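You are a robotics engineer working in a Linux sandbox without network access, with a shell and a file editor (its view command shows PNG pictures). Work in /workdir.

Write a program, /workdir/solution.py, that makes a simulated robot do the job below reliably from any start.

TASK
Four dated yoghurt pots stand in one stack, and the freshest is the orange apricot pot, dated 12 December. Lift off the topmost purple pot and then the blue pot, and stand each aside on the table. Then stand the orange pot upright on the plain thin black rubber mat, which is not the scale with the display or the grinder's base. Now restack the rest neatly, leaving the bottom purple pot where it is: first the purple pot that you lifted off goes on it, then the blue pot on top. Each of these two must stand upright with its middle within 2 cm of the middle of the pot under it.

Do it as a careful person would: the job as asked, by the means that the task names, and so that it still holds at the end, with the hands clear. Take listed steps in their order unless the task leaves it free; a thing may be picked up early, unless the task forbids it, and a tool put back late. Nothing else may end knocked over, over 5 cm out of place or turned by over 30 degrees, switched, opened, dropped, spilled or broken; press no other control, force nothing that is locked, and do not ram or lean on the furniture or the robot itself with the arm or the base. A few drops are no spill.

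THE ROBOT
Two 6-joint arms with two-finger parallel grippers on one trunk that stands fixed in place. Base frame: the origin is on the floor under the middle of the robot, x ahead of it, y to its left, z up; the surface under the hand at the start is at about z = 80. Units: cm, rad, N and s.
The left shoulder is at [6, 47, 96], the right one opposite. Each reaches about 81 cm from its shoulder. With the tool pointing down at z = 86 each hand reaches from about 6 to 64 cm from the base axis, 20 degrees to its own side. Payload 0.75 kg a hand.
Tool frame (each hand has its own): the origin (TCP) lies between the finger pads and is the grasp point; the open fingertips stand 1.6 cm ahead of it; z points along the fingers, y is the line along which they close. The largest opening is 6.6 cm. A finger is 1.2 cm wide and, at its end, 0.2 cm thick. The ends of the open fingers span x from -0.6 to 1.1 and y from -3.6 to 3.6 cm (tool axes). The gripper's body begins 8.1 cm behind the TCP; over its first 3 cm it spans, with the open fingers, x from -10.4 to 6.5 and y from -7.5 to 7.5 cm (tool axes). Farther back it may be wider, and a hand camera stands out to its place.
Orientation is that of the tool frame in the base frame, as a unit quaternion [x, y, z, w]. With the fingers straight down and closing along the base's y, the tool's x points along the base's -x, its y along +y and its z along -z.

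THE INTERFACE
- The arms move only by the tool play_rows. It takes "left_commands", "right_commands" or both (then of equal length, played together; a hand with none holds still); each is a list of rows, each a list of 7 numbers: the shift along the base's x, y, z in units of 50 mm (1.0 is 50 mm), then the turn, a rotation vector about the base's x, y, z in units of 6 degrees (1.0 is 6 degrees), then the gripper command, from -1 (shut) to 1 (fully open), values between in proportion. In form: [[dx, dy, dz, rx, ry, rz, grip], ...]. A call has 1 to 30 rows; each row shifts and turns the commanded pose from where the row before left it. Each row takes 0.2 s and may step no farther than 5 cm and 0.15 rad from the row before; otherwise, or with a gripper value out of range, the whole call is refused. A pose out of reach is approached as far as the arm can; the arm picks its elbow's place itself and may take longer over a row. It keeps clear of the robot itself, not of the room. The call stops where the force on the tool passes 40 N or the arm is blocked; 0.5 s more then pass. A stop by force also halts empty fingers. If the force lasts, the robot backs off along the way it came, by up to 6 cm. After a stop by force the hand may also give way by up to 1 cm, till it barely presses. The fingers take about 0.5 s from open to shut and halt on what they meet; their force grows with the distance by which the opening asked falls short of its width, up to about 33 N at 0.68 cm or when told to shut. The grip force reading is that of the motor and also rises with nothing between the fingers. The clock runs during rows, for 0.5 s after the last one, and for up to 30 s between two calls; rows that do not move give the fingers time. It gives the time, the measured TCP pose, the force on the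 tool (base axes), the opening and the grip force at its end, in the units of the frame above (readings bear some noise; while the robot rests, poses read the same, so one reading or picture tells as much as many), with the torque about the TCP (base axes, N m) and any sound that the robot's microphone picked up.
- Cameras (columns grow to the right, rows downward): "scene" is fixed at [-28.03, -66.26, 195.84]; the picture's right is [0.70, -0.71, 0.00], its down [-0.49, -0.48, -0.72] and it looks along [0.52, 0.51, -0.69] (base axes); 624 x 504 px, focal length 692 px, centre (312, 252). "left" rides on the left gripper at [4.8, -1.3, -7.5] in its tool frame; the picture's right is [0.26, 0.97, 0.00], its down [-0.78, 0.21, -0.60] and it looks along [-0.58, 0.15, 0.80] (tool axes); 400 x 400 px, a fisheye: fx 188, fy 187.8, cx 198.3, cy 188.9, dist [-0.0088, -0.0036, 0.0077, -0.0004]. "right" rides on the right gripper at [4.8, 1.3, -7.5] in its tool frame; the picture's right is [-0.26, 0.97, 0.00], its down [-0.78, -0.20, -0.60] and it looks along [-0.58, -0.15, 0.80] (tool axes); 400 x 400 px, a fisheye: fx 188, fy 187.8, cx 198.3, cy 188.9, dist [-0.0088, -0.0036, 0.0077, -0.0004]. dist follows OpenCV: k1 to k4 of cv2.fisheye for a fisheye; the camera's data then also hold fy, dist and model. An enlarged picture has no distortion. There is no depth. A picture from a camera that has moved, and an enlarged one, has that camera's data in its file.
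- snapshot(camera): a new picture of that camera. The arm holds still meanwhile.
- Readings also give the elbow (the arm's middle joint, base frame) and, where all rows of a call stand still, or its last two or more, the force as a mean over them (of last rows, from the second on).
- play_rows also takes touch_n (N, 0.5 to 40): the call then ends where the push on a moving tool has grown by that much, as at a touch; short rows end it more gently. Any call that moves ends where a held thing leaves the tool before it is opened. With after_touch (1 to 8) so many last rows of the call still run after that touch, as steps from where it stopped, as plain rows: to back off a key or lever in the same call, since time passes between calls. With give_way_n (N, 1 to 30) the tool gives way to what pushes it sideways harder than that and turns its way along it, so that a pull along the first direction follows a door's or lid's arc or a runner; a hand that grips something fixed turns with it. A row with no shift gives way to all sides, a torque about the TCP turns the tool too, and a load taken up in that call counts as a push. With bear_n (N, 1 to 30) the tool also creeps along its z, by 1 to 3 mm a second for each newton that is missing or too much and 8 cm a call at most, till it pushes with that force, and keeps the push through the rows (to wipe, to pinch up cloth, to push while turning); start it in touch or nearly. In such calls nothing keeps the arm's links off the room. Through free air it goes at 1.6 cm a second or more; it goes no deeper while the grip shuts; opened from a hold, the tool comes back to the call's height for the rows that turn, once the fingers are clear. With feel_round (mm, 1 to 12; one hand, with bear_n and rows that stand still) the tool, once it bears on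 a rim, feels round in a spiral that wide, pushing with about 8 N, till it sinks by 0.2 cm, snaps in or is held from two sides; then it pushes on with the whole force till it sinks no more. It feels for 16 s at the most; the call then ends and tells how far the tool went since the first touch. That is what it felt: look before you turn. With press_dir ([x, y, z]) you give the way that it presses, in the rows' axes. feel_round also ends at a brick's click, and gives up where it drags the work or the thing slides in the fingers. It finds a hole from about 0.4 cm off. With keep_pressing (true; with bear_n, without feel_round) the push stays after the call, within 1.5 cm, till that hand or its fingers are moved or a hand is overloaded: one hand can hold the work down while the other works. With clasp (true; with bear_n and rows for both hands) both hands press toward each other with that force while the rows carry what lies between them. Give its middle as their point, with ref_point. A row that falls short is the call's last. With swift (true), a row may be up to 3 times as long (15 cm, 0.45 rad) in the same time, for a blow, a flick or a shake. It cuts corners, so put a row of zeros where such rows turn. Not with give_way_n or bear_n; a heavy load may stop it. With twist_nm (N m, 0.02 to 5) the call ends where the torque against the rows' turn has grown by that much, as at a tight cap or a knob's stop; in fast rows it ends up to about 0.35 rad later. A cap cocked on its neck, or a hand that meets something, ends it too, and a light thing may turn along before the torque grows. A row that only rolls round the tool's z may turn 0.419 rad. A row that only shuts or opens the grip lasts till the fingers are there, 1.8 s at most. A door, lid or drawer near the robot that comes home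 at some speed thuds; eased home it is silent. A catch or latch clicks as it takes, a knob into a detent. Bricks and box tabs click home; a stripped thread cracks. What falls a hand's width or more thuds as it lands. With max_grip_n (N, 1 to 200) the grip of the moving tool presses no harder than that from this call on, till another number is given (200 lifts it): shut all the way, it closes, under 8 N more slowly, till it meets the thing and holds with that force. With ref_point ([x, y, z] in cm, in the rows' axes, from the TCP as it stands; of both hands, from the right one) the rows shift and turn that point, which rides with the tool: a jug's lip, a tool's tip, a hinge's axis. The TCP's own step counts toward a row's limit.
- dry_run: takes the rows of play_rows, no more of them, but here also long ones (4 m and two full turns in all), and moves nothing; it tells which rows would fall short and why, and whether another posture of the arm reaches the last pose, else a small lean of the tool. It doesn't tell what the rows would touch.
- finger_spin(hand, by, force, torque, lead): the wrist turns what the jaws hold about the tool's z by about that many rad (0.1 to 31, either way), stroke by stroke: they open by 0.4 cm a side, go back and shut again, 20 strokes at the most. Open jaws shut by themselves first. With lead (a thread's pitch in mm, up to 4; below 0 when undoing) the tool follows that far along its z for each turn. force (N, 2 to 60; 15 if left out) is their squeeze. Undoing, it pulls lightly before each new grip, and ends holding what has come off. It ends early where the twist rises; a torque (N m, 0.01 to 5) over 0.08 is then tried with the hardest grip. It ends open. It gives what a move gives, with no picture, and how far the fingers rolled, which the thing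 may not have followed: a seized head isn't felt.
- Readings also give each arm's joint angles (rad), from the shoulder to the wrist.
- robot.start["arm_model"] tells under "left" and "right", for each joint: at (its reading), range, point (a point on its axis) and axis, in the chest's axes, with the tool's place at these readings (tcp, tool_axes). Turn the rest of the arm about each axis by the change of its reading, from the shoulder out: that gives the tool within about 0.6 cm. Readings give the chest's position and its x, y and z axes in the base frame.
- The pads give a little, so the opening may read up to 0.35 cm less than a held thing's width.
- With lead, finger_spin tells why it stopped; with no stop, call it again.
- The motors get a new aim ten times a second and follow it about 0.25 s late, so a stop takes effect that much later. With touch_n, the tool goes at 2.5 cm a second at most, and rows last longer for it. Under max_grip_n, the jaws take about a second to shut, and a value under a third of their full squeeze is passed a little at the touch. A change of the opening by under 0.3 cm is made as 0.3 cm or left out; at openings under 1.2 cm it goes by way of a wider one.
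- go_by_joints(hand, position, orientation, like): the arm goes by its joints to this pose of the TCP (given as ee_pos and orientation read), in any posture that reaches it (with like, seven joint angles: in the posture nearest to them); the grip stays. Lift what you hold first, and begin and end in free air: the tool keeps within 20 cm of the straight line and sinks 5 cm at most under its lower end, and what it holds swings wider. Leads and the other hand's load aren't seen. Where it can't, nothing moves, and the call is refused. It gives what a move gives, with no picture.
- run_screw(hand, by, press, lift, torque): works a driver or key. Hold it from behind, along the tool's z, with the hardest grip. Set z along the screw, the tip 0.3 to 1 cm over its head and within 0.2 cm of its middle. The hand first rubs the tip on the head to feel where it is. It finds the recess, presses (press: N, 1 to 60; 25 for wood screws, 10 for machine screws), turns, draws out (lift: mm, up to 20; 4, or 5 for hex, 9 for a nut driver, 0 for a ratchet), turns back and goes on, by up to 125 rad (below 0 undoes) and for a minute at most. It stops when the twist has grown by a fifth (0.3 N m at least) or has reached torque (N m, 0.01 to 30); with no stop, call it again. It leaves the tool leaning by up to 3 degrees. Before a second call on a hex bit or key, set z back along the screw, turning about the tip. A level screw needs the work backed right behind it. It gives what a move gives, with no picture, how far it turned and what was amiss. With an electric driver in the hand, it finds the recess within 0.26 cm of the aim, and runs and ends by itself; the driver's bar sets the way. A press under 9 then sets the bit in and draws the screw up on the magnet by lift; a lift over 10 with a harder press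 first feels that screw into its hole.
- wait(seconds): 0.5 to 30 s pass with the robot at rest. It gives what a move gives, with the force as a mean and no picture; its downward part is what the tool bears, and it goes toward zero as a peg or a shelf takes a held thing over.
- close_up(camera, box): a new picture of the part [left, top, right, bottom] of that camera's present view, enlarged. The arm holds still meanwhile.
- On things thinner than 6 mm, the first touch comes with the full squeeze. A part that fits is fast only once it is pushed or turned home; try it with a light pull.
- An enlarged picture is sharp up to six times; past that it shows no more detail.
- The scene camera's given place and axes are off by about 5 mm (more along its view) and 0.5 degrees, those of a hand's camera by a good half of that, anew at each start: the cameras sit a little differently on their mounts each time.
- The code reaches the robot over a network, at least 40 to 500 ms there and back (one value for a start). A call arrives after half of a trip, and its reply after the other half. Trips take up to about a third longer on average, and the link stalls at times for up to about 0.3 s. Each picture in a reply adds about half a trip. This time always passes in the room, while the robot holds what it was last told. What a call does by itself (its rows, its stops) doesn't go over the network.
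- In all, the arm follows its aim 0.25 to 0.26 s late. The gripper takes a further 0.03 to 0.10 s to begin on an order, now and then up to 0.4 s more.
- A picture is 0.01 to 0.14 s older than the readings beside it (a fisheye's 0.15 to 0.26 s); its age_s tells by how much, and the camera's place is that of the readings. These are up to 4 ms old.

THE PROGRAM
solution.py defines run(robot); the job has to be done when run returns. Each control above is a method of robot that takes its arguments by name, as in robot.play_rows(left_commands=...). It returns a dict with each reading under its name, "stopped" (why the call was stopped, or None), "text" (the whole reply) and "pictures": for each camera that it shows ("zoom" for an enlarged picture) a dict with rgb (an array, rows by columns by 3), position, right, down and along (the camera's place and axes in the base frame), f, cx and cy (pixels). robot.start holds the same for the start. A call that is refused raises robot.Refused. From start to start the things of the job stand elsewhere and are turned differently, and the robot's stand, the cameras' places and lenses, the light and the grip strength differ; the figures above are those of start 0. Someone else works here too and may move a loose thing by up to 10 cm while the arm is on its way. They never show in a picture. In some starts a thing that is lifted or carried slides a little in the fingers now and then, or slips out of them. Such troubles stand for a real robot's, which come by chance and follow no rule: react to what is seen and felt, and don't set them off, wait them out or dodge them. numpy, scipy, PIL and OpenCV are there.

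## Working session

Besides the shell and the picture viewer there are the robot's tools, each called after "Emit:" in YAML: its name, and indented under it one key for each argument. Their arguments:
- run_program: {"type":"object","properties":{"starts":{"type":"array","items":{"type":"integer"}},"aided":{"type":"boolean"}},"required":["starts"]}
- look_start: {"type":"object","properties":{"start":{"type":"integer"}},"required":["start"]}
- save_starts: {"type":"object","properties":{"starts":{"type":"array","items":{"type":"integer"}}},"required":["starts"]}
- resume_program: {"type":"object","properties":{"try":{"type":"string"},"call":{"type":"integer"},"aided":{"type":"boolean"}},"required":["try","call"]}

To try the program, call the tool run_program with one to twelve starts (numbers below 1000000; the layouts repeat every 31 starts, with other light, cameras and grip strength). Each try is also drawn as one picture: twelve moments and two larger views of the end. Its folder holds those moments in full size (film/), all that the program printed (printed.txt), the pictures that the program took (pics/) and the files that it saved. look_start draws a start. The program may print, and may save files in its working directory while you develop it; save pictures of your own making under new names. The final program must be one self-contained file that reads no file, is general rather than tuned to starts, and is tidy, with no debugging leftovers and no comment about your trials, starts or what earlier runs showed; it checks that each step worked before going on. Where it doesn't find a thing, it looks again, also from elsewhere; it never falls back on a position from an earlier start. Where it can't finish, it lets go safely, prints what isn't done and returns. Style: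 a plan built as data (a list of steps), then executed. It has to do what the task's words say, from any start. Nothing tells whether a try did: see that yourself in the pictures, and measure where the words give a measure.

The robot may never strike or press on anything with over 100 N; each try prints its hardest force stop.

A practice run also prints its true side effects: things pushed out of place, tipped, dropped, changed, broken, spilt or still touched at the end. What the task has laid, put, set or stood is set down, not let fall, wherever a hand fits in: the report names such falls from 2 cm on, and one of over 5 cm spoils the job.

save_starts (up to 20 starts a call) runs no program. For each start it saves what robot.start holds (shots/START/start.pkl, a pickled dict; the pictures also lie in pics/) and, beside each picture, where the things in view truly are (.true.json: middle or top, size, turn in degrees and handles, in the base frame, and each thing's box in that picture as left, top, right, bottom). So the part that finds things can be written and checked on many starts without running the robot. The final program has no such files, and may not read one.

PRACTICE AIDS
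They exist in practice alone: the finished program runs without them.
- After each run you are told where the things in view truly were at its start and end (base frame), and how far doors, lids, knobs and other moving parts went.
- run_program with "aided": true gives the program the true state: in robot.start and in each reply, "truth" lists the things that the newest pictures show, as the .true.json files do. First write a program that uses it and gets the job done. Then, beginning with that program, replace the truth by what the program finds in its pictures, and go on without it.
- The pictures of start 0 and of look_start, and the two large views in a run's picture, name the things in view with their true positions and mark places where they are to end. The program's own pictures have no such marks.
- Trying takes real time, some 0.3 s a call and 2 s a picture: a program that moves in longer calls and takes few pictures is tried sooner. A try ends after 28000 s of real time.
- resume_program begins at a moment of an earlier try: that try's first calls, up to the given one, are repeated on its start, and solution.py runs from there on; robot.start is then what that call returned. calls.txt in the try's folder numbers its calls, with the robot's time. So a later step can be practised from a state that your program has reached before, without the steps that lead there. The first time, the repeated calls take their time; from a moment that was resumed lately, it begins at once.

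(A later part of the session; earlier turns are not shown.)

```bash
cd /workdir && cat dev/vision.py
```

```text
import math
from contextlib import suppress
from copy import copy
from dataclasses import dataclass
from itertools import chain

import cv2
import numpy as np
from scipy.spatial.transform import Rotation

# Lengths are in cm and angles in rad.
UP = np.array([0.0, 0.0, 1.0])
TABLE_Z = 80.0

# A pot is a cone with a printed sleeve, a bare collar and a flat lid wider than the jaws.
POT_HEIGHT = 6.72
FOOT_RADIUS = 2.55
TAPER = 0.093
RIM_RADIUS = 3.4
LID_WHITE_RADIUS = 2.97
SLEEVE = (0.52, 5.56)
# Direction in (log red/green, log blue/green) from bare plastic to each print.
HUES = {"purple": (0.42, 0.91), "blue": (-0.6, 0.8), "orange": (0.64, -0.77)}

TO_TONE = np.array([[1 / 3, 1, 0], [1 / 3, -1, -1], [1 / 3, 0, 1]], np.float32)
BLEACHED = np.array([0.0, 0.16, -0.16], np.float32)  # the lamplight's hue, which highlights lose

# Outline of the +y finger as the hand camera sees it (tool frame, y from the pad).
FINGER_OUTLINE = np.array([[2.13, 2.58, -4.36], [0.83, 0.07, 1.82],
                           [-0.17, 0.02, 1.71], [-2.73, 0.71, -5.75]])
FULL_GAP = 6.6


def unit(v):
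    return v / np.maximum(np.linalg.norm(v, axis=-1, keepdims=True), 1e-9)


def dot(a, b):
    return (a * b).sum(-1)


def turn(rotation_vector):
    return Rotation.from_rotvec(rotation_vector).as_matrix()


def angle_between(a, b):
    return math.acos(float(np.clip(dot(unit(a), unit(b)), -1, 1)))


def distances(points, point):
    """Level distances, whatever the heights."""
    return np.linalg.norm((points - point)[..., :2], axis=-1)


def lattice(*ranges):
    """All points of a grid given as (half width, step) along each axis."""
    axes = [np.arange(-round(half / step), round(half / step) + 1) * step for half, step in ranges]
    return np.stack(np.meshgrid(*axes, indexing="ij"), -1).reshape(-1, len(axes))


# ---------------------------------------------------------------- pictures

class View:
    """A picture, its camera, and the slopes of its log brightness and hue."""

    def __init__(self, picture, eye=None, axes=None):
        self.picture = picture
        self.rgb = picture["rgb"]
        self.eye = np.array(picture["position"] if eye is None else eye, float)
        self.axes = np.array([picture[k] for k in ("right", "down", "along")]) if axes is None else axes
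        self.filter(1.0)
        self.usable = np.zeros(self.rgb.shape[:2], np.uint8)
        self.usable[3:-3, 3:-3] = 1
        if "dist" in picture:
            v, u = np.indices(self.usable.shape)
            self.usable[np.hypot(u - picture["cx"], v - picture["cy"]) > picture["f"]] = 0

    def filter(self, scale):
        light = self.rgb.astype(np.float32) + 12
        sharp, around = (cv2.GaussianBlur(light, (0, 0), sigma * scale) for sigma in (0.8, 3.0))
        self.tone = np.log(sharp) @ TO_TONE
        self.tone += np.clip((self.tone[..., :1] - 4.9) / 0.65, 0, 1) * BLEACHED
        self.slope_v, self.slope_u = (slope * np.float32(scale) / around @ TO_TONE
                                      for slope in np.gradient(sharp, axis=(0, 1)))

    def coarse(self, scale):
        """The same view with its edges widened by this factor."""
        view = copy(self)
        view.filter(scale)
        return view

    def project(self, points):
        p = self.picture
        d = (points - self.eye) @ self.axes.T
        if "dist" in p:
            r = np.maximum(np.hypot(d[..., 0], d[..., 1]), 1e-9)
            t = np.arctan2(r, d[..., 2])
            k, t2 = p["dist"], np.minimum(t * t, 3.0)
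            scale = t * (1 + t2 * (k[0] + t2 * (k[1] + t2 * (k[2] + t2 * k[3])))) / r
        else:
            scale = 1 / np.maximum(d[..., 2], 1e-3)
        return np.stack([p["cx"] + p["f"] * scale * d[..., 0],
                         p["cy"] + p.get("fy", p["f"]) * scale * d[..., 1]], -1)

    def pixel_size(self, point):
        """Width of one pixel at the given point."""
        return float(np.linalg.norm(point - self.eye)) / self.picture["f"]

    @staticmethod
    def sample(image, pixels):
        flat = np.clip(pixels, -9, 9999).astype(np.float32).reshape(-1, 2)
        rows = np.pad(flat, ((0, -len(flat) % 256), (0, 0))).reshape(-1, 256, 2)
        values = cv2.remap(image, rows, None, cv2.INTER_LINEAR).reshape(-1, *image.shape[2:])
        return values[:len(flat)].reshape(pixels.shape[:-1] + image.shape[2:])

    def sees(self, points):
        return self.sample(self.usable, self.project(points)) > 0

    def hide(self, points, margin=2):
        """Leave out what lies behind the convex hull of these points."""
        hull = cv2.convexHull(np.clip(self.project(points), -5000, 5000).round().astype(np.int32))
        cv2.fillConvexPoly(self.usable, hull, 0)
        cv2.polylines(self.usable, [hull], True, 0, 2 * margin + 1)

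    def curve(self, points, tangents):
        """Pixels and pixel normals of points on a curve."""
        pixels = self.project(points)
        along = unit(self.project(points + 0.02 * tangents) - pixels)
        return pixels, np.stack([-along[..., 1], along[..., 0]], -1)

    def edge(self, pixels, normals, signature):
        """How well each pixel shows the expected edge; a zero signature accepts any contrast."""
        su, sv = self.sample(self.slope_u, pixels), self.sample(self.slope_v, pixels)
        nu, nv = normals[..., :1].astype(np.float32), normals[..., 1:].astype(np.float32)
        across, along = su * nu + sv * nv, sv * nu - su * nv
        any_edge = np.sqrt(dot(across, across)) - np.sqrt(dot(along, along))
        this_edge = dot(across, signature) - 0.5 * np.abs(dot(along, signature))
        return np.where(signature.any(-1), this_edge, any_edge)


def saturate(strength):
    return strength / (np.abs(strength) + 0.04)


def edge_score(view, points, tangents, signature, weight):
    """Mean edge support (at most 1) of each outline in a batch; a negative weight asks for no edge."""
    pixels, normals = view.curve(points, tangents)
    seen = view.sample(view.usable, pixels) > 0
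    support = saturate(view.edge(pixels, normals, signature)) * seen
    wanted = np.maximum(weight, 0)
    total = dot(support, wanted) - dot(np.maximum(support, 0), wanted - weight)
    return total / np.maximum(dot(wanted, seen), 0.7 * wanted.sum(-1) + 1e-9)


def snap_to_edges(view, outline, spread, reaches):
    """Robust Gauss-Newton fit of outline(parameters) to the picture, from zero parameters."""
    count = len(spread)
    x = np.zeros(count)
    probes = np.vstack([np.zeros(count), 1e-3 * np.eye(count)])
    for reach in reaches:
        points, tangents, signature, weight = outline(x + probes)
        pixels, normals = view.curve(points[0], tangents[0])
        jacobian = dot(view.project(points[1:]) - pixels, normals).T / 1e-3
        steps = np.linspace(-reach, reach, 25)
        line = pixels + steps[:, None, None] * normals
        strength = view.edge(line, normals, signature) * (view.sample(view.usable, line) > 0)
        best = (strength * np.exp(-0.5 * (steps / (1.5 * reach)) ** 2)[:, None]).argmax(0)
        trust = np.maximum(weight[0], 0) * np.maximum(saturate(strength[best, np.arange(len(best))]), 0)
        trust = trust * (np.abs(steps[best]) < reach)
        change = np.zeros(count)
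        prior = np.diag(1 / np.square(spread))
        for _ in range(4):
            w = trust / (1 + ((steps[best] - jacobian @ change) / (0.4 * reach)) ** 2)
            change = np.linalg.solve(jacobian.T @ (w[:, None] * jacobian) + prior,
                                     jacobian.T @ (w * steps[best]) - prior @ x)
        x = x + change
    return x, float(edge_score(view, *outline(x[None]))[0])


# ---------------------------------------------------------------- the hand camera's mount

def finger_edges():
    """Points and tangents along the outlines of both open fingers."""
    points, tangents = [], []
    for side in (1, -1):
        corners = (FINGER_OUTLINE + [0, FULL_GAP / 2, 0]) * [1, side, 1]
        for a, b, count in zip(corners, corners[1:], (16, 4, 28)):
            points.append(a + (np.arange(count)[:, None] + 0.5) / count * (b - a))
            tangents.append(np.tile(side * unit(b - a), (count, 1)))
    return np.vstack(points), np.vstack(tangents)


def finger_hull(side, gap):
    """Points that enclose one finger at this opening (tool frame)."""
    corners = np.vstack([FINGER_OUTLINE, [[2.6, 3.4, -3.4], [2.6, 5.5, -6.0], [-2.0, 4.0, -7.5]]])
    corners = np.vstack([corners, (corners + np.roll(corners, 1, 0)) / 2])
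    return (corners + [0, gap / 2, 0]) * [1, side, 1]


def fit_mount(picture, eye, axes):
    """The camera's true place in the tool frame, from where it sees the open fingers."""
    view = View(picture, eye, axes)
    points, tangents = finger_edges()
    darker_inside = np.tile([1.0, 0.5, 0.0], (len(points), 1))

    def outline(x):
        moved = eye + np.einsum("nmi,nij->nmj", points - eye - x[:, None, :3], turn(x[:, 3:]))
        return moved, np.broadcast_to(tangents, moved.shape), darker_inside, np.ones(moved.shape[:2])

    shifts = lattice((0.9, 0.09), (0.72, 0.09), (0.9, 0.15))
    shifts = np.hstack([shifts, np.zeros_like(shifts)])
    first = shifts[edge_score(view, *outline(shifts)).argmax()]
    x, score = snap_to_edges(view, lambda x: outline(first + x), [0.4] * 3 + [0.006] * 3, (3, 2, 2, 1.5))
    x = first + x
    return eye + x[:3], axes @ turn(x[3:]).T, score


# ---------------------------------------------------------------- pots

@dataclass
class Sighting:
    foot: np.ndarray
    axis: np.ndarray
    score: float = 0.0

    def at(self, height):
        return self.foot + height * self.axis

    def moved(self, shift, rotation=np.eye(3)):
        return Sighting(shift + rotation @ self.foot, rotation @ self.axis, self.score)

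    @property
    def lean(self):
        return angle_between(self.axis, UP)

    @property
    def middle(self):
        return self.at(POT_HEIGHT / 2)

    @property
    def top(self):
        return self.at(POT_HEIGHT)


def pot_hull(pot):
    """Points round the foot and the rim of a pot."""
    angles = np.linspace(0, 2 * np.pi, 24, endpoint=False)
    ring = np.column_stack([np.cos(angles), np.sin(angles)]) @ np.linalg.svd(pot.axis[None])[2][1:]
    return np.vstack([pot.foot + FOOT_RADIUS * ring, pot.top + RIM_RADIUS * ring])


def pot_outline(feet, axes, eye, colour, covered=False):
    """Edges of a batch of pots as seen from eye: points, tangents, signatures and weights."""
    axes = np.broadcast_to(axes, feet.shape)
    eye_height = dot(eye - feet, axes)[:, None]
    level = eye - feet - eye_height * axes
    distance = np.maximum(np.linalg.norm(level, axis=1, keepdims=True), 1e-3)
    front = level / distance
    aside = np.cross(axes, front)
    limb = np.arccos(np.clip((FOOT_RADIUS + TAPER * eye_height) / distance, -1, 0.999))
    from_above = eye_height > POT_HEIGHT + 0.12 * distance
    open_lid = from_above & (not covered)
    side_on = eye_height < POT_HEIGHT + 0.2 * distance
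    to_print = np.array([0.0, *HUES[colour]])
    parts = []

    def add(angle, height, radius, signature, weight, runs="round"):
        angle, height, radius, weight = np.broadcast_arrays(angle, height, radius, weight, limb)[:4]
        cos, sin, zero = np.cos(angle), np.sin(angle), np.zeros_like(angle)
        tangent = {"round": [-sin, cos, zero], "up": [TAPER * cos, TAPER * sin, zero + 1],
                   "across": [zero, zero + 1, zero]}[runs]
        parts.append((np.stack([radius * cos, radius * sin, height], -1), np.stack(tangent, -1),
                      np.tile(signature, (angle.shape[1], 1)), weight))

    def wall(height):
        return FOOT_RADIUS + TAPER * height

    heights = np.append(np.linspace(0.6, 5.5, 11), [5.8, 6.0, 6.2])[None]
    arc = limb * np.linspace(-0.8, 0.8, 14)
    near, far = np.linspace(-1.5, 1.5, 16)[None], np.linspace(1.7, 2 * np.pi - 1.7, 14)[None]
    beyond = np.array([[0.9, 1.3, 1.7]])
    for side in (1, -1):
        add(side * limb, heights, wall(heights), 0 * to_print, np.where(heights > 5.7, 2.0, 1.2), "up")
        add(side * 1.25, POT_HEIGHT, RIM_RADIUS + beyond, 0 * to_print, -1.5 * side_on, "across")
        for height, sign in zip(SLEEVE, (-1, 1)):
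            add(side * 1.15, height, wall(height) + beyond, sign * to_print, -1.0 * side_on, "across")
    add(arc, SLEEVE[1], wall(SLEEVE[1]), to_print, 1.0)
    add(arc, SLEEVE[0], wall(SLEEVE[0]), -to_print, 1.0)
    add(near, POT_HEIGHT, RIM_RADIUS, 0 * to_print, 0.8 * ~from_above)
    add(near[:, ::2], POT_HEIGHT - 0.08, RIM_RADIUS, -to_print, 0.8 * from_above)
    add(near[:, 1::2], POT_HEIGHT - 0.08, RIM_RADIUS, 0 * to_print, 0.8 * from_above)
    add(far[:, ::2], POT_HEIGHT, RIM_RADIUS, 0 * to_print, 0.8 * open_lid)
    add(np.hstack([near, far])[:, ::2], POT_HEIGHT, LID_WHITE_RADIUS, unit(to_print - [0.8, 0, 0]), 1.3 * open_lid)

    local, tangents, weight = (np.concatenate([p[i] for p in parts], 1) for i in (0, 1, 3))
    rise = POT_HEIGHT - local[..., 2]
    share = rise / np.maximum(eye_height - local[..., 2], 1e-3)
    crossing = np.hypot(local[..., 0] + share * (distance - local[..., 0]), (1 - share) * local[..., 1])
    under_lid = (rise > 0) & (share < 1) & (crossing < RIM_RADIUS + 0.1)
    frame = np.stack([front, aside, axes], 1)
    return (feet[:, None] + local @ frame, tangents @ frame,
            np.vstack([p[2] for p in parts]).astype(np.float32), weight * ~under_lid)


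def print_support(view, feet, axes, colour):
    """How clearly (0 to 1) each pot of a batch wears this colour, next to its own bare plastic."""
    axes = np.broadcast_to(axes, feet.shape)
    eye_height = dot(view.eye - feet, axes)[:, None]
    level = view.eye - feet - eye_height * axes
    distance, front = np.linalg.norm(level, axis=1, keepdims=True), unit(level)
    frame = np.stack([front, np.cross(axes, front), axes], 1)
    angles = np.linspace(-0.9, 0.9, 8)
    over_lid, out = eye_height - POT_HEIGHT, distance * np.cos(angles)
    a, b = HUES[colour]

    def ring(height, radius):
        """Hues round a ring, as parts along and across this colour, and whether they are in sight."""
        points = np.column_stack([radius * np.cos(angles), radius * np.sin(angles), np.full(len(angles), height)])
        pixels = view.project(feet[:, None] + points @ frame)
        facing = over_lid > 0.3 * distance if height == POT_HEIGHT else (
            (out > FOOT_RADIUS + TAPER * eye_height + 0.4)
            & (over_lid * (RIM_RADIUS - radius) < (POT_HEIGHT - height) * (out - RIM_RADIUS)))
        return view.sample(view.tone, pixels)[..., 1:] @ [[a, -b], [b, a]], facing & (view.sample(view.usable, pixels) > 0)

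    bare = np.where((over_lid > 0.6 * distance)[:, None], ring(POT_HEIGHT, 2.4)[0], ring(5.9, 3.1)[0])
    bare = np.take_along_axis(bare, bare[..., :1].argsort(1), 1)
    rings = [ring(h, FOOT_RADIUS + TAPER * h) for h in (0.68, 1.8, 3.2, 4.6, 5.4)] + [ring(POT_HEIGHT, 3.15)]
    hues, shown = map(np.hstack, zip(*rings))
    change = hues - bare[:, 2:6].mean(1, keepdims=True)
    printed = np.clip((change[..., 0] - 0.7 * np.abs(change[..., 1]) - 0.14) / 0.1, 0, 1)
    share = dot(printed, shown) / np.maximum(shown.sum(1), 16)
    patchy = (bare[:, -2:, 0] - bare[:, :2, 0]).mean(1)
    return np.minimum(share / 0.22, 1) * np.clip((0.55 - patchy) / 0.2, 0, 1)


def outline_scores(view, feet, axes, colour, covered=False):
    axes = np.broadcast_to(axes, feet.shape)
    return np.concatenate([
        edge_score(view, *pot_outline(feet[i:i + 1000], axes[i:i + 1000], view.eye, colour, covered))
        for i in range(0, len(feet), 1000)])


def pot_scores(view, feet, axes, colour, covered=False):
    """Support for each pot of a batch from both its outline and its colour."""
    axes = np.broadcast_to(axes, feet.shape)
    scores = print_support(view, feet, axes, colour)
    likely = scores > 0.3
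    scores[~likely] = 0
    if likely.any():
        scores[likely] *= outline_scores(view, feet[likely], axes[likely], colour, covered)
    return scores


def refine_pot(view, guess, colour, covered=False, scale=1.0):
    """Fit a pot's place and lean, starting within a few pixels of it."""
    across = np.linalg.svd(guess.axis[None])[2][1:]

    def place(x):
        axes = unit(guess.axis + x[:, 3:] @ across)
        return guess.middle + x[:, :3] - POT_HEIGHT / 2 * axes, axes

    x, score = snap_to_edges(view, lambda x: pot_outline(*place(x), view.eye, colour, covered),
                             [1.0, 1.0, 1.0, 0.05, 0.05], scale * np.array([4, 3, 2, 2, 1.5]))
    feet, axes = place(x[None])
    return Sighting(feet[0], axes[0], score * print_support(view, feet, axes, colour)[0])


def distinct_peaks(points, scores, apart, count):
    """Indices of the best scores whose points lie apart from each other."""
    scores, chosen = scores.copy(), []
    while len(chosen) < count and np.isfinite(scores.max()):
        chosen.append(int(scores.argmax()))
        scores[np.linalg.norm(points - points[chosen[-1]], axis=1) < apart] = -np.inf
    return chosen


def search_step(view, point):
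    """Spacing of the trial places for a pot near this point."""
    return max(1.6 * view.pixel_size(point), 0.2)


def sight_lattice(view, point, reach, step):
    """Shifts within reach of a point, spaced wider along the line of sight, where they show less."""
    sight = unit(point - view.eye)
    aside = unit(np.cross(view.axes[1], sight))
    depth_step = min(step * np.linalg.norm(point - view.eye) / 5, reach / 2)
    return lattice((reach, depth_step), (reach, step), (reach, step)) @ [sight, aside, np.cross(sight, aside)]


def best_pot(view, feet, axes, colour, doubt, covered=False):
    """Refine the most promising of these trial poses; return the fit with the best score less doubt(middle, axis)."""
    axes = np.broadcast_to(axes, feet.shape)
    middles = feet + axes * POT_HEIGHT / 2
    step = search_step(view, middles.mean(0))
    scale = step / (1.6 * view.pixel_size(middles.mean(0)))
    coarse = view.coarse(scale)
    doubts = doubt(middles, axes)
    scores = pot_scores(coarse, feet, axes, colour, covered) - doubts

    def sharpen(pot):
        near = pot.foot + sight_lattice(view, pot.middle, 2.5 * step, step / 2)
        foot = near[pot_scores(view, near, pot.axis, colour, covered).argmax()]
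        return refine_pot(view, Sighting(foot, pot.axis), colour, covered)

    def best():
        return max(fits, key=lambda fit: fit.score - doubt(fit.middle, fit.axis))

    fits = []
    for i in distinct_peaks(np.hstack([middles, 4 * axes]), scores, 2.5 * step, 8) + [doubts.argmin()]:
        trial = Sighting(feet[i], axes[i])
        rough = refine_pot(coarse, trial, colour, covered, scale)
        fits += [sharpen(trial), refine_pot(view, rough, colour, covered)]
    for _ in range(2):
        fits.append(sharpen(best()))
    return best()


def find_pot(view, guess, colour, reach, covered=False):
    """The best-fitting pot of this colour within reach of the guess, at about the same height."""
    ahead = unit((guess.middle - view.eye) * [1, 1, 0])
    spread = np.array([ahead / (0.6 * reach), np.cross(UP, ahead) / reach, UP / min(0.6 * reach, 2.0)])

    def doubt(middles, axes):
        return 0.05 * np.square((middles - guess.middle) @ spread.T).sum(-1) + 4 * (1 - axes @ guess.axis)

    shifts = sight_lattice(view, guess.middle, reach, search_step(view, guess.middle))
    shifts = shifts[doubt(guess.middle + shifts, guess.axis) < 0.11]
    return best_pot(view, guess.foot + shifts, guess.axis, colour, doubt, covered)


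def find_held_pot(view, guess, colour, place, axes):
    """The pot in the jaws of a tool at this place, which may have slid and tipped from the guess."""
    shifts = lattice((2.4, 0.2), (2.4, 0.2)) @ axes.T[[0, 2]]
    tips = turn(np.radians(np.arange(-48, 61, 6))[:, None] * axes[:, 1])
    feet = (place + tips @ (guess.foot - place))[:, None] + shifts

    def doubt(middles, axes):
        shift = np.linalg.norm(middles - guess.middle, axis=-1)
        return 0.01 * shift + np.minimum(0.05 * shift + 0.4 * np.linalg.norm(axes - guess.axis, axis=-1), 0.06)

    return best_pot(view, feet.reshape(-1, 3), np.repeat(tips @ guess.axis, len(shifts), 0), colour, doubt)


# ---------------------------------------------------------------- the table top

WORK_MIDDLE, WORK_HALVES = np.array([50.0, 5.0, TABLE_Z]), np.array([26.0, 50.0])
MAT_SIZE = np.array([20.0, 13.0])
MAT_THICKNESS = 0.6
MAP_STEP = 0.5


def table_grid(middle, halves, step, z=TABLE_Z):
    flat = np.asarray(middle)[:2] + lattice((halves[0], step), (halves[1], step))
    return np.column_stack([flat, np.full(len(flat), z)])


def find_pile(view, colours):
    """The foot of the straight pile of these colours (bottom first) that the view shows best."""
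    feet = table_grid(WORK_MIDDLE, WORK_HALVES, 1.6 * view.pixel_size(WORK_MIDDLE))
    feet = feet[view.sees(feet + UP * POT_HEIGHT / 2)]
    if len(feet) == 0:
        return None
    scores = np.zeros(len(feet))
    for level, colour in reversed(list(enumerate(colours))):
        scores += outline_scores(view, feet + level * POT_HEIGHT * UP, UP, colour, level + 1 < len(colours))
        keep = np.argsort(-scores)[:max(len(feet) // 4, 500)]
        feet, scores = feet[keep], scores[keep]
    return Sighting(feet[0], UP, scores[0] / len(colours))


def find_stray_pot(view, colour):
    """The pot of this colour that the view shows best, standing anywhere on the table."""
    def doubt(middles, axes):
        return 0.01 * np.square(middles[..., 2] - TABLE_Z - POT_HEIGHT / 2) + 2 * (1 - axes[..., 2])

    feet = table_grid(WORK_MIDDLE, WORK_HALVES, search_step(view, WORK_MIDDLE))
    feet = feet[view.sees(feet + UP * POT_HEIGHT / 2)]
    return best_pot(view, feet, UP, colour, doubt) if len(feet) else None


class TableMap:
    """A view laid flat on the table, with each cell rated as clutter and as black rubber."""

    def __init__(self, view, middle, halves, z=TABLE_Z):
        shape = [2 * round(half / MAP_STEP) + 1 for half in halves]
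        self.cells = table_grid(middle, halves, MAP_STEP, z).reshape(*shape, 3)
        pixels = view.project(self.cells)
        self.seen = view.sample(view.usable, pixels) > 0
        self.tone = view.sample(view.tone, pixels)
        redness = self.tone[..., 1] - self.tone[..., 2]
        wood = self.tone[self.seen & (redness >= np.median(redness[self.seen]))] if self.seen.any() else np.ones((1, 3))
        self.wood_tone = np.median(wood, 0)
        share = redness / (self.wood_tone[1] - self.wood_tone[2])
        self.grey = np.clip((0.52 - share) / 0.14, -1, 1) * self.seen
        brighter = self.tone[..., 0] - self.wood_tone[0]
        hue = cv2.GaussianBlur(self.tone, (0, 0), 1.0)
        yellower = np.arctan2(-hue[..., 2], hue[..., 1]) - math.atan2(-self.wood_tone[2], self.wood_tone[1])
        odd = self.seen & ((share < 0.45) | (yellower > 0.12) | (yellower < -0.35))
        self.clutter = cv2.morphologyEx(odd.astype(np.uint8), cv2.MORPH_OPEN, np.ones((4, 4))) > 0
        self.rubber = np.minimum(self.grey, np.clip((0.75 - brighter) / 0.2, -1, 1)) * self.seen

    def mean(self, rating, region):
        """Mean rating of the region about each cell; it fades where much of the region is hidden."""
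        kernel = region / np.float32(region.sum())
        total, seen = (cv2.filter2D(image.astype(np.float32), -1, kernel, borderType=cv2.BORDER_CONSTANT)
                       for image in (rating, self.seen))
        return total / np.maximum(seen, 0.75)

    def share_seen(self, spots, reach):
        """How much of the table within reach of each spot the map shows."""
        around = spots[:, None, :2] + lattice((reach, reach), (reach, reach)) - self.cells[0, 0, :2]
        return View.sample(self.seen.astype(np.float32), around[..., ::-1] / MAP_STEP).mean(1)


@dataclass
class Mat:
    middle: np.ndarray
    yaw: float
    score: float

    def margin(self, point):
        """How far inside the mat's edge a point lies."""
        local = (turn(-self.yaw * UP) @ (point - self.middle))[:2]
        return float((MAT_SIZE / 2 - np.abs(local)).min())


def refine_mat(view, guess):
    """Fit the mat's edges, where grey rubber meets red-brown wood."""
    corners = MAT_SIZE / 2 * np.array([[1, -1], [1, 1], [-1, 1], [-1, -1]])
    sides = np.repeat(np.roll(corners, -1, 0) - corners, 14, 0)
    flat = np.repeat(corners, 14, 0) + np.tile(np.linspace(0.06, 0.94, 14), 4)[:, None] * sides
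    points, tangents = (np.pad(v, ((0, 0), (0, 1))) @ turn(guess.yaw * UP).T for v in (flat, unit(sides)))
    facing = dot(view.eye - guess.middle - points, np.cross(tangents, UP)) > 0
    points[facing, 2] -= MAT_THICKNESS
    to_wood = np.tile([0.0, 0.8, -0.6], (len(points), 1))

    def outline(x):
        moved = guess.middle + x[:, None, :3] + points @ turn(x[:, 3:]).transpose(0, 2, 1)
        return moved, np.broadcast_to(tangents, moved.shape), to_wood, np.ones(moved.shape[:2])

    x = snap_to_edges(view, outline, [2, 2, 0.6, 0.012, 0.012, 0.1], (8, 6, 4, 3, 2))[0]
    points = outline(x[None])[0][0]
    seen = view.sees(points).reshape(4, -1)
    support = saturate(view.edge(*view.curve(points, tangents), to_wood)).reshape(4, -1)
    sides = [side[shown].mean() for side, shown in zip(support, seen) if shown.mean() > 0.25]
    score = min(guess.score, 0.3 + min(sides)) if len(sides) >= 3 else 0.0
    return Mat(guess.middle + x[:3], guess.yaw + x[5], float(score))


def find_mat(view, middle=WORK_MIDDLE, halves=WORK_HALVES, heights=(TABLE_Z,)):
    """The dark patch of the mat's size with bare wood all round it."""
    offsets = lattice((14, MAP_STEP), (14, MAP_STEP))
    side = round(math.sqrt(len(offsets)))
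    best = Mat(np.zeros(3), 0.0, -1.0)
    for z in heights:
        plan = TableMap(view, middle, np.asarray(halves) + 14, z + MAT_THICKNESS / 2)
        inner = (slice(side // 2, -(side // 2)),) * 2
        for yaw in np.radians(np.arange(0, 180, 5)):
            out = (np.abs(offsets @ turn(yaw * UP)[:2, :2]) - MAT_SIZE / 2).max(-1).reshape(side, side)
            inside = np.minimum(plan.mean(plan.rubber, out < -0.3), plan.mean(plan.rubber, (out < -0.3) & (out > -2)))
            score = (inside + plan.mean(-plan.grey, (out > 0.3) & (out < 2)))[inner] / 2
            i = np.unravel_index(score.argmax(), score.shape)
            if score[i] > best.score:
                best = Mat(plan.cells[inner][i] + UP * MAT_THICKNESS / 2, yaw, float(score[i]))
    return refine_mat(view, best)
```

```bash
cd /workdir && sed -n 255,450p dev/control.py
```

```text
        """The pose that holds the pot over a spot, as upright as the wrist can make it."""
        pitch = (math.atan2(-self.held.axis[2], -self.held.axis[0]) + 4.5) % (2 * math.pi) - 4.5
        pitch = float(np.clip(pitch, *PITCH_RANGE))
        hanging = self.held.moved(0, tool_frame(self.shoulder, self.facing(spot, pitch=pitch))[1])
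        return self.facing(spot - [*hanging.foot[:2], pot_hull(hanging)[:, 2].min()], back, above, pitch)

    def touch_down(self, spot, doubt):
        """Lower the pot in small steps until it stops sinking; the spot's height may be off by doubt."""
        floor = self.hover_pose(spot)
        self.go(floor + [0, 0, doubt + 0.6, 0, 0], within=(0.25, 0.35, 0.6), speed=1.0)
        self.glide(with_height(floor, min(self.pose()[2] - 0.4, floor[2] + doubt)), speed=1.0)
        heights = [self.pose()[2] - floor[2]]
        while heights[-1] > -doubt - 1.2 and len(heights) < 25:
            self.nudge(up=-0.3)
            heights.append(self.pose()[2] - floor[2])
            note("down", heights[-1], "F", np.array(self.read("contact_force")))
            steps = 2 if heights[-1] < 0.5 or heights[0] - heights[-1] > 0.3 else 4
            if len(heights) > steps and heights[-1 - steps] - heights[-1] < 0.1 * steps:
                return
        raise Trouble("the pot met nothing to stand on")


# ---------------------------------------------------------------- the job

@dataclass(frozen=True)
class Step:
    pot: str
    onto: str
    lasts: bool = False  # whether it must still hold at the end


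STACK = [("bottom purple", "purple"), ("orange", "orange"), ("blue", "blue"), ("upper purple", "purple")]
PLAN = [
    Step("upper purple", onto="table"),
    Step("blue", onto="table"),
    Step("orange", onto="mat", lasts=True),
    Step("upper purple", onto="bottom purple", lasts=True),
    Step("blue", onto="upper purple", lasts=True),
]

ATTEMPTS = 14
SURE_POT, SURE_PILE, SURE_MAT = 0.42, 0.23, 0.6
WIDE = 13.0  # a thing may have been moved since it was last seen
UPRIGHT = math.radians(7)
MAX_OFFSET = 1.5
MAX_SLIDE = 1.0
MAT_MARGIN = 3.2
CLEARANCE = 3.0
FIRST_LOOK = dict(back=11.0, above=12.0, pitch=math.radians(48))
# Stops on the way to a grip: distance short of it and above it, and the miss allowed to the side, ahead and above.
APPROACH = [(10.0, 6.0, (2.0, 2.0, 1.5)), (7.0, 1.2, (0.9, 1.2, 1.0)), (4.0, 0.3, (0.5, 0.9, 0.8)),
            (2.0, 0.15, (0.28, 0.7, 0.6)), (0.0, 0.0, (0.25, 0.45, 0.45))]
# Stops on the way down onto a pot: height above its lid, and the offset allowed.
DESCENT = [(3.0, 1.2), (1.3, 0.5)]
# Poses for looking over the table: azimuth toward the other arm, radius, z, pitch.
VANTAGES = [[(0.85, 32, 116, 1.0), (0.35, 32, 116, 1.0)],
            [(azimuth, 34, 101, 0.9) for azimuth in (0.0, 0.4, 0.8, 1.2)]]


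@dataclass(eq=False)
class Pot:
    name: str
    colour: str
    place: Sighting = None
    support: str = "table"  # or "mat", another pot's name, or the side of the hand that holds it
    lost: bool = False


class Job:
    def __init__(self, robot):
        self.robot = robot
        self.arms = {side: Arm(robot, side) for side in ("left", "right")}
        self.pots = {name: Pot(name, colour) for name, colour in STACK}
        self.mat = None
        self.done = set()
        for arm in self.arms.values():
            arm.settle_at_home()

    # -- what stands where

    def on(self, support):
        return next((pot for pot in self.pots.values() if pot.support == support), None)

    def pile(self, pot):
        """The pots in one pile with this one, bottom first."""
        while pot.support in self.pots:
            pot = self.pots[pot.support]
        pile = [pot]
        while self.on(pile[-1].name):
            pile.append(self.on(pile[-1].name))
        return pile

    def obstacles(self):
        return [pot for pot in self.pots.values() if pot.place and pot.support not in self.arms]

    def is_done(self, step):
        pot = self.pots[step.pot]
        return step in self.done and (not step.lasts or (pot.support == step.onto and not pot.lost))

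    # -- getting about

    def room(self, arm, point, *ignored):
        """How wide a berth the hand gives the other pots when it goes to a pot standing at this point."""
        body = np.vstack([arm.body(arm.grip_pose(Sighting(point, UP), back)) for back in (0, 4, 8)])
        gaps = [np.maximum(distances(body, pot.place.middle) - RIM_RADIUS, body[:, 2] - pot.place.top[2]).min()
                for pot in self.obstacles() if pot not in ignored and distances(pot.place.foot, point) > RIM_RADIUS]
        return min(gaps + [CLEARANCE])

    def safe_height(self, arm, poses, berth):
        """The least height at which the hand clears the table and every pot within this berth of it."""
        body = np.vstack([arm.body(pose) - pose[2] * UP for pose in poses])
        heights = [pot_hull(pot.place)[:, 2].max() - body[distances(body, pot.place.middle) < RIM_RADIUS + berth, 2]
                   for pot in self.obstacles()]
        return np.hstack(heights + [arm.table_z - body[:, 2]]).max()

    def travel(self, arm, goal):
        """Up, across and down to the goal, high enough to clear the pots along the way."""
        now = arm.pose()
        goal = with_height(goal, max(goal[2], self.safe_height(arm, [goal], berth=2.0) + 2))
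        path = np.linspace(now, goal, 20)
        lowest = TABLE_Z + (17 if min(now[1], goal[1]) < MIN_RADIUS - 1 else 9)
        high = max(self.safe_height(arm, path, berth=5.5), lowest) + CLEARANCE
        if arm.miss(goal)[:2].max() > 2:
            for pose in (now, goal):
                if pose[2] < high - 0.8:
                    arm.go(with_height(pose, high))
        arm.go(goal)

    def park(self, arm):
        if not arm.parked:
            self.travel(arm, arm.home + arm.skew)
            arm.settle_at_home()

    def use(self, arm):
        for other in self.arms.values():
            if other is not arm:
                self.park(other)
        return arm

    def arm_for(self, pot, *goals):
        """The arm with the easiest and clearest reach to a pot and its goal; the other one is parked."""
        def effort(arm):
            return 4 * arm.parked + max(abs(arm.polar(point)[1] - 52) + 10 * (CLEARANCE - self.room(arm, point, pot))
                                        for point in (pot.place.foot, *goals))

        return self.use(min(self.arms.values(), key=effort))

    # -- finding things

    def views(self):
        """Pictures of the table, first from the scene camera and then from the hands."""
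        for arm in self.arms.values():
            self.park(arm)
        yield View(self.robot.snapshot(camera="scene")["pictures"]["scene"])
        for vantages in VANTAGES:
            for arm in self.arms.values():
                for azimuth, *rest in vantages:
                    self.travel(self.use(arm), np.array([-np.sign(arm.shoulder[1]) * azimuth, *rest, 0.0]))
                    yield arm.look()

    def search(self, what, find, sure):
        """The finds of this score or more, view by view; the search is over when the views run out twice."""
        for _ in range(2):
            for view in self.views():
                found = find(view)
                note("search", what, found, fit=(view, None, None))
                if found and found.score >= sure:
                    yield found
        raise Missing(f"the {what} is nowhere to be seen")

    def find_stack(self):
        colours = [colour for _, colour in STACK]
        foot = next(self.search("stack", lambda view: find_pile(view, colours), SURE_PILE)).foot
        support = "table"
        for level, pot in enumerate(self.pots.values()):
            pot.place, pot.support, support = Sighting(foot + level * POT_HEIGHT * UP, UP), support, pot.name

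    def find_lost(self, pot):
        """Look for a pot where it was, then all over the table, and confirm each find from close by."""
        twins = [other for other in self.obstacles() if other.colour == pot.colour and other is not pot]
        last_place, last_support = pot.place, pot.support

        def find(view):
            for twin in twins:
                view.hide(pot_hull(find_pot(view, twin.place, twin.colour, 5.0, bool(self.on(twin.name)))))
            fits = [find_pot(view, last_place, pot.colour, WIDE, bool(self.on(pot.name))), find_stray_pot(view, pot.colour)]
            return max(filter(None, fits), key=lambda fit: fit.score)

        for seen in chain([last_place], self.search(f"{pot.name} pot", find, SURE_POT)):
            pot.support = last_support
            if seen.foot[2] < TABLE_Z + POT_HEIGHT / 2:
                pot.support = "mat" if self.mat and self.mat.margin(seen.foot) > 0 else "table"
            self.shift_pile(pot, seen.middle - pot.place.middle)
            with suppress(Trouble):
                return self.locate(self.arm_for(pot), pot)
```

```bash
cd /workdir && python3 dev/summ.py 'runs/014_*' | cut -c1-260; ls runs | tail -15; cat dev/summ.py
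```

```text
014_start16 maxgap 5.6 minsight 0.53 pivots 0 below ['0.34', '0.20', '0.30', '0.39'] margin ['6.38', '6.34'] [] 
014_start24 maxgap 5.85 minsight 0.5 pivots 3 below ['0.36', '0.91', '0.93', '0.19'] margin ['6.42', '6.28'] [] 
014_start32 maxgap 5.63 minsight 0.53 pivots 0 below ['0.23', '0.51', '0.57', '0.21'] margin ['5.34', '5.28'] [] 
014_start33 maxgap 5.84 minsight 0.43 pivots 0 below ['0.78', '0.49', '0.48', '0.47'] margin ['5.88', '5.70'] [] 
014_start34 maxgap 5.59 minsight 0.5 pivots 0 below ['0.56', '0.56', '0.47', '0.55'] margin ['6.46', '6.37'] [] 
014_start35 maxgap 5.6 minsight 0.46 pivots 0 below ['0.95', '0.37', '0.63', '0.75'] margin ['6.42', '6.43'] [] 
014_start36 maxgap 5.9 minsight 0.51 pivots 4 below ['0.62', '0.32', '0.30', '0.52'] margin ['5.84', '5.93'] ['the blue pot has slid in the fingers'] 
014_start37 maxgap 5.58 minsight 0.53 pivots 0 below ['0.31', '0.18', '0.40', '0.41'] margin ['5.96', '5.95'] [] 
014_start38 maxgap 5.58 minsight 0.52 pivots 0 below ['0.45', '0.33', '0.41', '0.37'] margin ['6.27', '6.26'] [] 
014_start39 maxgap 5.85 minsight 0.49 pivots 4 below ['0.61', '0.17', '0.21', '0.51'] margin ['6.23', '6.13'] ['the blue pot has slid in the fingers', 'the blue pot has slid in the fingers'] 
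013_start26
013_start27
013_start29
013_start30
013_start31
014_start16
014_start24
014_start32
014_start33
014_start34
014_start35
014_start36
014_start37
014_start38
014_start39
import sys,glob,re
for run in sorted(glob.glob(sys.argv[1])):
    t=open(run+'/notes.txt').read()
    gaps=[float(x) for x in re.findall(r'held .* gap ([0-9.]+)',t)]
    sc=[float(x) for x in re.findall(r'sight .* ([0-9.]+)\n',t)]
    print(run[5:],'maxgap',max(gaps,default=0),'minsight',min(sc,default=0),'pivots',t.count('pivot'),'below',re.findall(r'below ([0-9.]+)',t),'margin',re.findall(r'margin (\S+)',t),[x[:70] for x in re.findall(r'TROUBLE (.*)',t)],'CRASH' if 'Traceback' in t else '')
```

```bash
cd /workdir && grep -nE "STEP|INSPECT|TROUBLE|held|pivot|gap|STOPPED|truth" runs/014_start39/notes.txt | cut -c1-230 | awk '/STEP Step\(pot=.blue., onto=.upper/{f=1} f' | head -120
```

```text
245:[167 273s] STEP Step(pot='blue', onto='upper purple', lasts=True)
249:[171 282s]    truth t[49.2,-14.3,80.3]/0 y[44.2,4.8,90.1]/0 y[50.0,-14.3,84.0]/0 y[50.2,34.4,83.4]/0 y[44.0,5.0,83.4]/0
252:[173 286s]    truth t[49.2,-14.3,80.3]/0 y[44.2,4.8,90.1]/0 y[50.0,-14.3,84.0]/0 y[50.2,34.4,83.4]/0 y[44.0,5.0,83.4]/0
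256:[175 289s]    truth t[49.2,-14.3,80.3]/0 y[44.2,4.8,90.1]/0 y[50.0,-14.3,84.0]/0 y[50.2,34.4,83.4]/0 y[44.0,5.0,83.4]/0
260:[177 292s]    truth t[49.2,-14.3,80.3]/0 y[44.2,4.8,90.1]/0 y[50.0,-14.3,84.0]/0 y[50.2,34.4,83.4]/0 y[44.0,5.0,83.4]/0
264:[179 295s]    truth t[49.2,-14.3,80.3]/0 y[44.2,4.8,90.1]/0 y[50.0,-14.3,84.0]/0 y[50.2,34.4,83.4]/0 y[44.0,5.0,83.4]/0
268:[181 298s]    truth t[49.2,-14.3,80.3]/0 y[44.2,4.8,90.1]/0 y[50.0,-14.3,84.0]/0 y[50.2,34.4,83.4]/0 y[44.0,5.0,83.4]/0
271:[182 301s] gap 5.59 9.90
273:[184 303s]    truth t[49.2,-14.3,80.3]/0 y[44.2,4.8,90.1]/0 y[50.3,34.6,86.8]/0 y[50.0,-14.3,84.0]/0 y[44.0,5.0,83.4]/0
274:[184 303s] #65 held [ 0.03 -0.07  0.  ] lean [0.87 0.52] 0.61 gap 5.59
277:[187 310s]    truth t[49.2,-14.3,80.3]/0 y[39.4,10.5,101.0]/25 y[44.2,4.8,90.1]/0 y[50.0,-14.3,84.0]/0 y[44.0,5.0,83.4]/0
278:[187 310s] #66 held [-1.05  0.97 -1.27] lean [ 17.7  -16.47] 0.53 gap 5.85
279:[187 310s] TROUBLE the blue pot has slid in the fingers
280:[188 310s]    truth t[49.2,-14.3,80.3]/0 y[39.4,10.4,101.1]/25 y[44.2,4.8,90.1]/0 y[50.0,-14.3,84.0]/0 y[44.0,5.0,83.4]/0
281:[188 310s] #67 held [ 0. -0.  0.] lean [ 17.58 -16.57] 0.53 gap 5.85
284:[191 318s]    truth t[49.2,-14.3,80.3]/0 y[41.7,33.9,94.0]/18 y[44.2,4.8,90.1]/0 y[50.0,-14.3,84.0]/0 y[44.0,5.0,83.4]/0
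285:[191 318s] #68 held [-0.02  0.   -0.  ] lean [17.23 -5.12] 0.56 gap 5.85
289:[194 323s]    truth t[49.2,-14.3,80.3]/0 y[44.2,4.8,90.1]/0 y[51.0,30.1,87.3]/19 y[50.0,-14.3,84.0]/0 y[44.0,5.0,83.4]/0
290:[194 323s] #70 held [ 0.01  0.   -0.  ] lean [17.82 -5.36] 0.55 gap 5.85
300:[204 334s]    truth t[49.2,-14.3,80.3]/0 y[44.2,4.8,90.1]/0 y[50.0,-14.3,84.0]/0 y[51.4,29.9,83.9]/20 y[44.0,5.0,83.4]/0
301:[204 334s] #71 held [-0.09  0.03  0.05] lean [18.36 -5.54] 0.55 gap 5.81
302:[206 338s] pivot [-0.33 49.31 83.5   0.48  0.  ] F [10.6 -3.8 -4.7]
303:[207 338s]    truth t[49.2,-14.3,80.3]/0 y[44.2,4.8,90.1]/0 y[50.0,-14.3,84.0]/0 y[51.1,30.0,83.6]/8 y[44.0,5.0,83.4]/0
304:[207 338s] #72 held [ 0.25 -0.08  0.72] lean [ 8.07 -1.71] 0.52 gap 5.62
305:[208 341s] pivot [-0.33 48.83 83.03  0.52  0.  ] F [12.3 -5.4 -8.8]
306:[209 341s]    truth t[49.2,-14.3,80.3]/0 y[44.2,4.8,90.1]/0 y[50.0,-14.3,84.0]/0 y[51.0,30.0,83.4]/0 y[44.0,5.0,83.4]/0
307:[209 341s] #73 held [ 0.45 -0.17  0.09] lean [ 1.82 -1.96] 0.51 gap 5.62
310:[214 349s]    truth t[49.2,-14.3,80.3]/0 y[44.2,4.8,90.1]/0 y[50.0,-14.3,84.0]/0 y[50.9,30.0,83.4]/0 y[44.0,5.0,83.4]/0
314:[217 357s] STEP Step(pot='blue', onto='upper purple', lasts=True)
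317:[220 362s]    truth t[49.2,-14.3,80.3]/0 y[44.2,4.8,90.1]/0 y[50.0,-14.3,84.0]/0 y[50.9,30.0,83.4]/0 y[44.0,5.0,83.4]/0
320:[222 366s]    truth t[49.2,-14.3,80.3]/0 y[44.2,4.8,90.1]/0 y[50.0,-14.3,84.0]/0 y[50.9,30.0,83.4]/0 y[44.0,5.0,83.4]/0
324:[224 369s]    truth t[49.2,-14.3,80.3]/0 y[44.2,4.8,90.1]/0 y[50.0,-14.3,84.0]/0 y[50.9,30.0,83.4]/0 y[44.0,5.0,83.4]/0
328:[226 372s]    truth t[49.2,-14.3,80.3]/0 y[44.2,4.8,90.1]/0 y[50.0,-14.3,84.0]/0 y[50.9,30.0,83.4]/0 y[44.0,5.0,83.4]/0
337:[233 380s]    truth t[49.2,-14.3,80.3]/0 y[44.2,4.8,90.1]/0 y[50.0,-14.3,84.0]/0 y[50.9,30.0,83.4]/0 y[44.0,5.0,83.4]/0
341:[235 383s]    truth t[49.2,-14.3,80.3]/0 y[44.2,4.8,90.1]/0 y[50.0,-14.3,84.0]/0 y[50.9,30.0,83.4]/0 y[44.0,5.0,83.4]/0
344:[236 387s] gap 5.59 9.80
346:[238 389s]    truth t[49.2,-14.3,80.3]/0 y[44.2,4.8,90.1]/0 y[49.2,30.9,85.0]/30 y[50.0,-14.3,84.0]/0 y[44.0,5.0,83.4]/0
347:[238 389s] #81 held [-1.77  0.45 -1.23] lean [27.28 -9.33] 0.58 gap 5.81
350:[241 396s]    truth t[49.2,-14.3,80.3]/0 y[41.5,8.6,103.1]/20 y[44.2,4.8,90.1]/0 y[50.0,-14.3,84.0]/0 y[44.0,5.0,83.4]/0
351:[241 396s] #82 held [-0.03  0.01 -0.01] lean [ 14.68 -13.78] 0.55 gap 5.81
352:[241 396s] TROUBLE the blue pot has slid in the fingers
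353:[242 396s]    truth t[49.2,-14.3,80.3]/0 y[41.5,8.6,103.1]/20 y[44.2,4.8,90.1]/0 y[50.0,-14.3,84.0]/0 y[44.0,5.0,83.4]/0
354:[242 396s] #83 held [-0.01  0.02 -0.01] lean [ 14.97 -14.11] 0.52 gap 5.81
357:[245 404s]    truth t[49.2,-14.3,80.3]/0 y[42.0,33.6,94.3]/21 y[44.2,4.8,90.1]/0 y[50.0,-14.3,84.0]/0 y[44.0,5.0,83.4]/0
358:[245 404s] #84 held [ 0.05 -0.01  0.03] lean [19.56 -6.02] 0.56 gap 5.81
362:[248 409s]    truth t[49.2,-14.3,80.3]/0 y[44.2,4.8,90.1]/0 y[51.2,30.1,87.5]/21 y[50.0,-14.3,84.0]/0 y[44.0,5.0,83.4]/0
363:[248 409s] #86 held [-0.    0.01  0.01] lean [19.96 -5.83] 0.59 gap 5.81
373:[258 420s]    truth t[49.2,-14.3,80.3]/0 y[44.2,4.8,90.1]/0 y[51.3,29.9,84.0]/22 y[50.0,-14.3,84.0]/0 y[44.0,5.0,83.4]/0
374:[258 420s] #87 held [-0.01 -0.    0.07] lean [19.52 -5.71] 0.58 gap 5.81
375:[260 424s] pivot [-0.32 49.73 83.61  0.48  0.01] F [ 7.6 -3.9 -4.6]
376:[261 424s]    truth t[49.2,-14.3,80.3]/0 y[44.2,4.8,90.1]/0 y[50.0,-14.3,84.0]/0 y[51.1,30.0,83.9]/17 y[44.0,5.0,83.4]/0
377:[261 424s] #88 held [ 0.03 -0.02  0.65] lean [16.31 -4.61] 0.50 gap 5.62
378:[262 427s] pivot [-0.32 48.82 82.95  0.52  0.  ] F [ 9.9 -2.1 -9.8]
379:[263 427s]    truth t[49.2,-14.3,80.3]/0 y[44.2,4.8,90.1]/0 y[50.0,-14.3,84.0]/0 y[50.7,30.3,83.5]/5 y[44.0,5.0,83.4]/0
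380:[263 427s] #89 held [ 0.41 -0.13  0.29] lean [ 4.62 -0.54] 0.44 gap 5.55
383:[268 435s]    truth t[49.2,-14.3,80.3]/0 y[44.2,4.8,90.1]/0 y[50.0,-14.3,84.0]/0 y[50.4,30.3,83.4]/0 y[44.0,5.0,83.4]/0
387:[271 444s] STEP Step(pot='blue', onto='upper purple', lasts=True)
390:[274 448s]    truth t[49.2,-14.3,80.3]/0 y[44.2,4.8,90.1]/0 y[50.0,-14.3,84.0]/0 y[50.4,30.3,83.4]/0 y[44.0,5.0,83.4]/0
393:[276 452s]    truth t[49.2,-14.3,80.3]/0 y[44.2,4.8,90.1]/0 y[50.0,-14.3,84.0]/0 y[50.4,30.3,83.4]/0 y[44.0,5.0,83.4]/0
397:[278 455s]    truth t[49.2,-14.3,80.3]/0 y[44.2,4.8,90.1]/0 y[50.0,-14.3,84.0]/0 y[50.4,30.3,83.4]/0 y[44.0,5.0,83.4]/0
401:[280 458s]    truth t[49.2,-14.3,80.3]/0 y[44.2,4.8,90.1]/0 y[50.0,-14.3,84.0]/0 y[50.4,30.3,83.4]/0 y[44.0,5.0,83.4]/0
405:[282 461s]    truth t[49.2,-14.3,80.3]/0 y[44.2,4.8,90.1]/0 y[50.0,-14.3,84.0]/0 y[50.4,30.3,83.4]/0 y[44.0,5.0,83.4]/0
409:[284 464s]    truth t[49.2,-14.3,80.3]/0 y[44.2,4.8,90.1]/0 y[50.0,-14.3,84.0]/0 y[50.4,30.3,83.4]/0 y[44.0,5.0,83.4]/0
412:[285 467s] gap 5.59 10.20
415:[288 470s]    truth t[49.2,-14.3,80.3]/0 y[44.2,4.8,90.1]/0 y[50.4,30.5,86.7]/1 y[50.0,-14.3,84.0]/0 y[44.0,5.0,83.4]/0
416:[288 470s] #97 held [ 0.05  0.05 -0.02] lean [0.13 0.23] 0.52 gap 5.59
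419:[291 476s]    truth t[49.2,-14.3,80.3]/0 y[40.5,9.7,101.8]/3 y[44.2,4.8,90.1]/0 y[50.0,-14.3,84.0]/0 y[44.0,5.0,83.4]/0
420:[291 476s] #98 held [-0.13  0.29  0.18] lean [0.35 1.1 ] 0.53 gap 5.55
424:[293 482s]    truth t[49.2,-14.3,80.3]/0 y[43.9,4.8,99.8]/3 y[44.2,4.8,90.1]/0 y[50.0,-14.3,84.0]/0 y[44.0,5.0,83.4]/0
425:[293 482s] #100 held [ 0.   -0.01 -0.02] lean [ 1.16 -0.32] 0.50 gap 5.55
429:[295 486s]    truth t[49.2,-14.3,80.3]/0 y[44.2,4.6,98.2]/2 y[44.2,4.8,90.1]/0 y[50.0,-14.3,84.0]/0 y[44.0,5.0,83.4]/0
430:[295 486s] #102 held [-0.06 -0.08 -0.08] lean [ 1.77 -1.74] 0.52 gap 5.55
438:[301 494s]    truth t[49.2,-14.3,80.3]/0 y[44.2,4.8,96.8]/0 y[44.2,4.8,90.1]/0 y[50.0,-14.3,84.0]/0 y[44.0,5.0,83.4]/0
439:[301 494s] #104 held [-0.01  0.02 -0.03] lean [ 2.27 -0.1 ] 0.50 gap 5.55
444:[306 502s]    truth t[49.2,-14.3,80.3]/0 y[44.2,4.9,96.8]/0 y[44.2,4.8,90.1]/0 y[50.0,-14.3,84.0]/0 y[44.0,5.0,83.4]/0
447:[306 502s] INSPECT Step(pot='blue', onto='upper purple', lasts=True)
449:[308 505s]    truth t[49.2,-14.3,80.3]/0 y[44.2,4.9,96.8]/0 y[44.2,4.8,90.1]/0 y[50.0,-14.3,84.0]/0 y[44.0,5.0,83.4]/0
452:[308 505s] INSPECT Step(pot='upper purple', onto='bottom purple', lasts=True)
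454:[310 509s]    truth t[49.2,-14.3,80.3]/0 y[44.2,4.9,96.8]/0 y[44.2,4.8,90.1]/0 y[50.0,-14.3,84.0]/0 y[44.0,5.0,83.4]/0
457:[310 509s] INSPECT Step(pot='orange', onto='mat', lasts=True)
462:[316 524s]    truth t[49.2,-14.3,80.3]/0 y[44.2,4.9,96.8]/0 y[44.2,4.8,90.1]/0 y[50.0,-14.3,84.0]/0 y[44.0,5.0,83.4]/0
```

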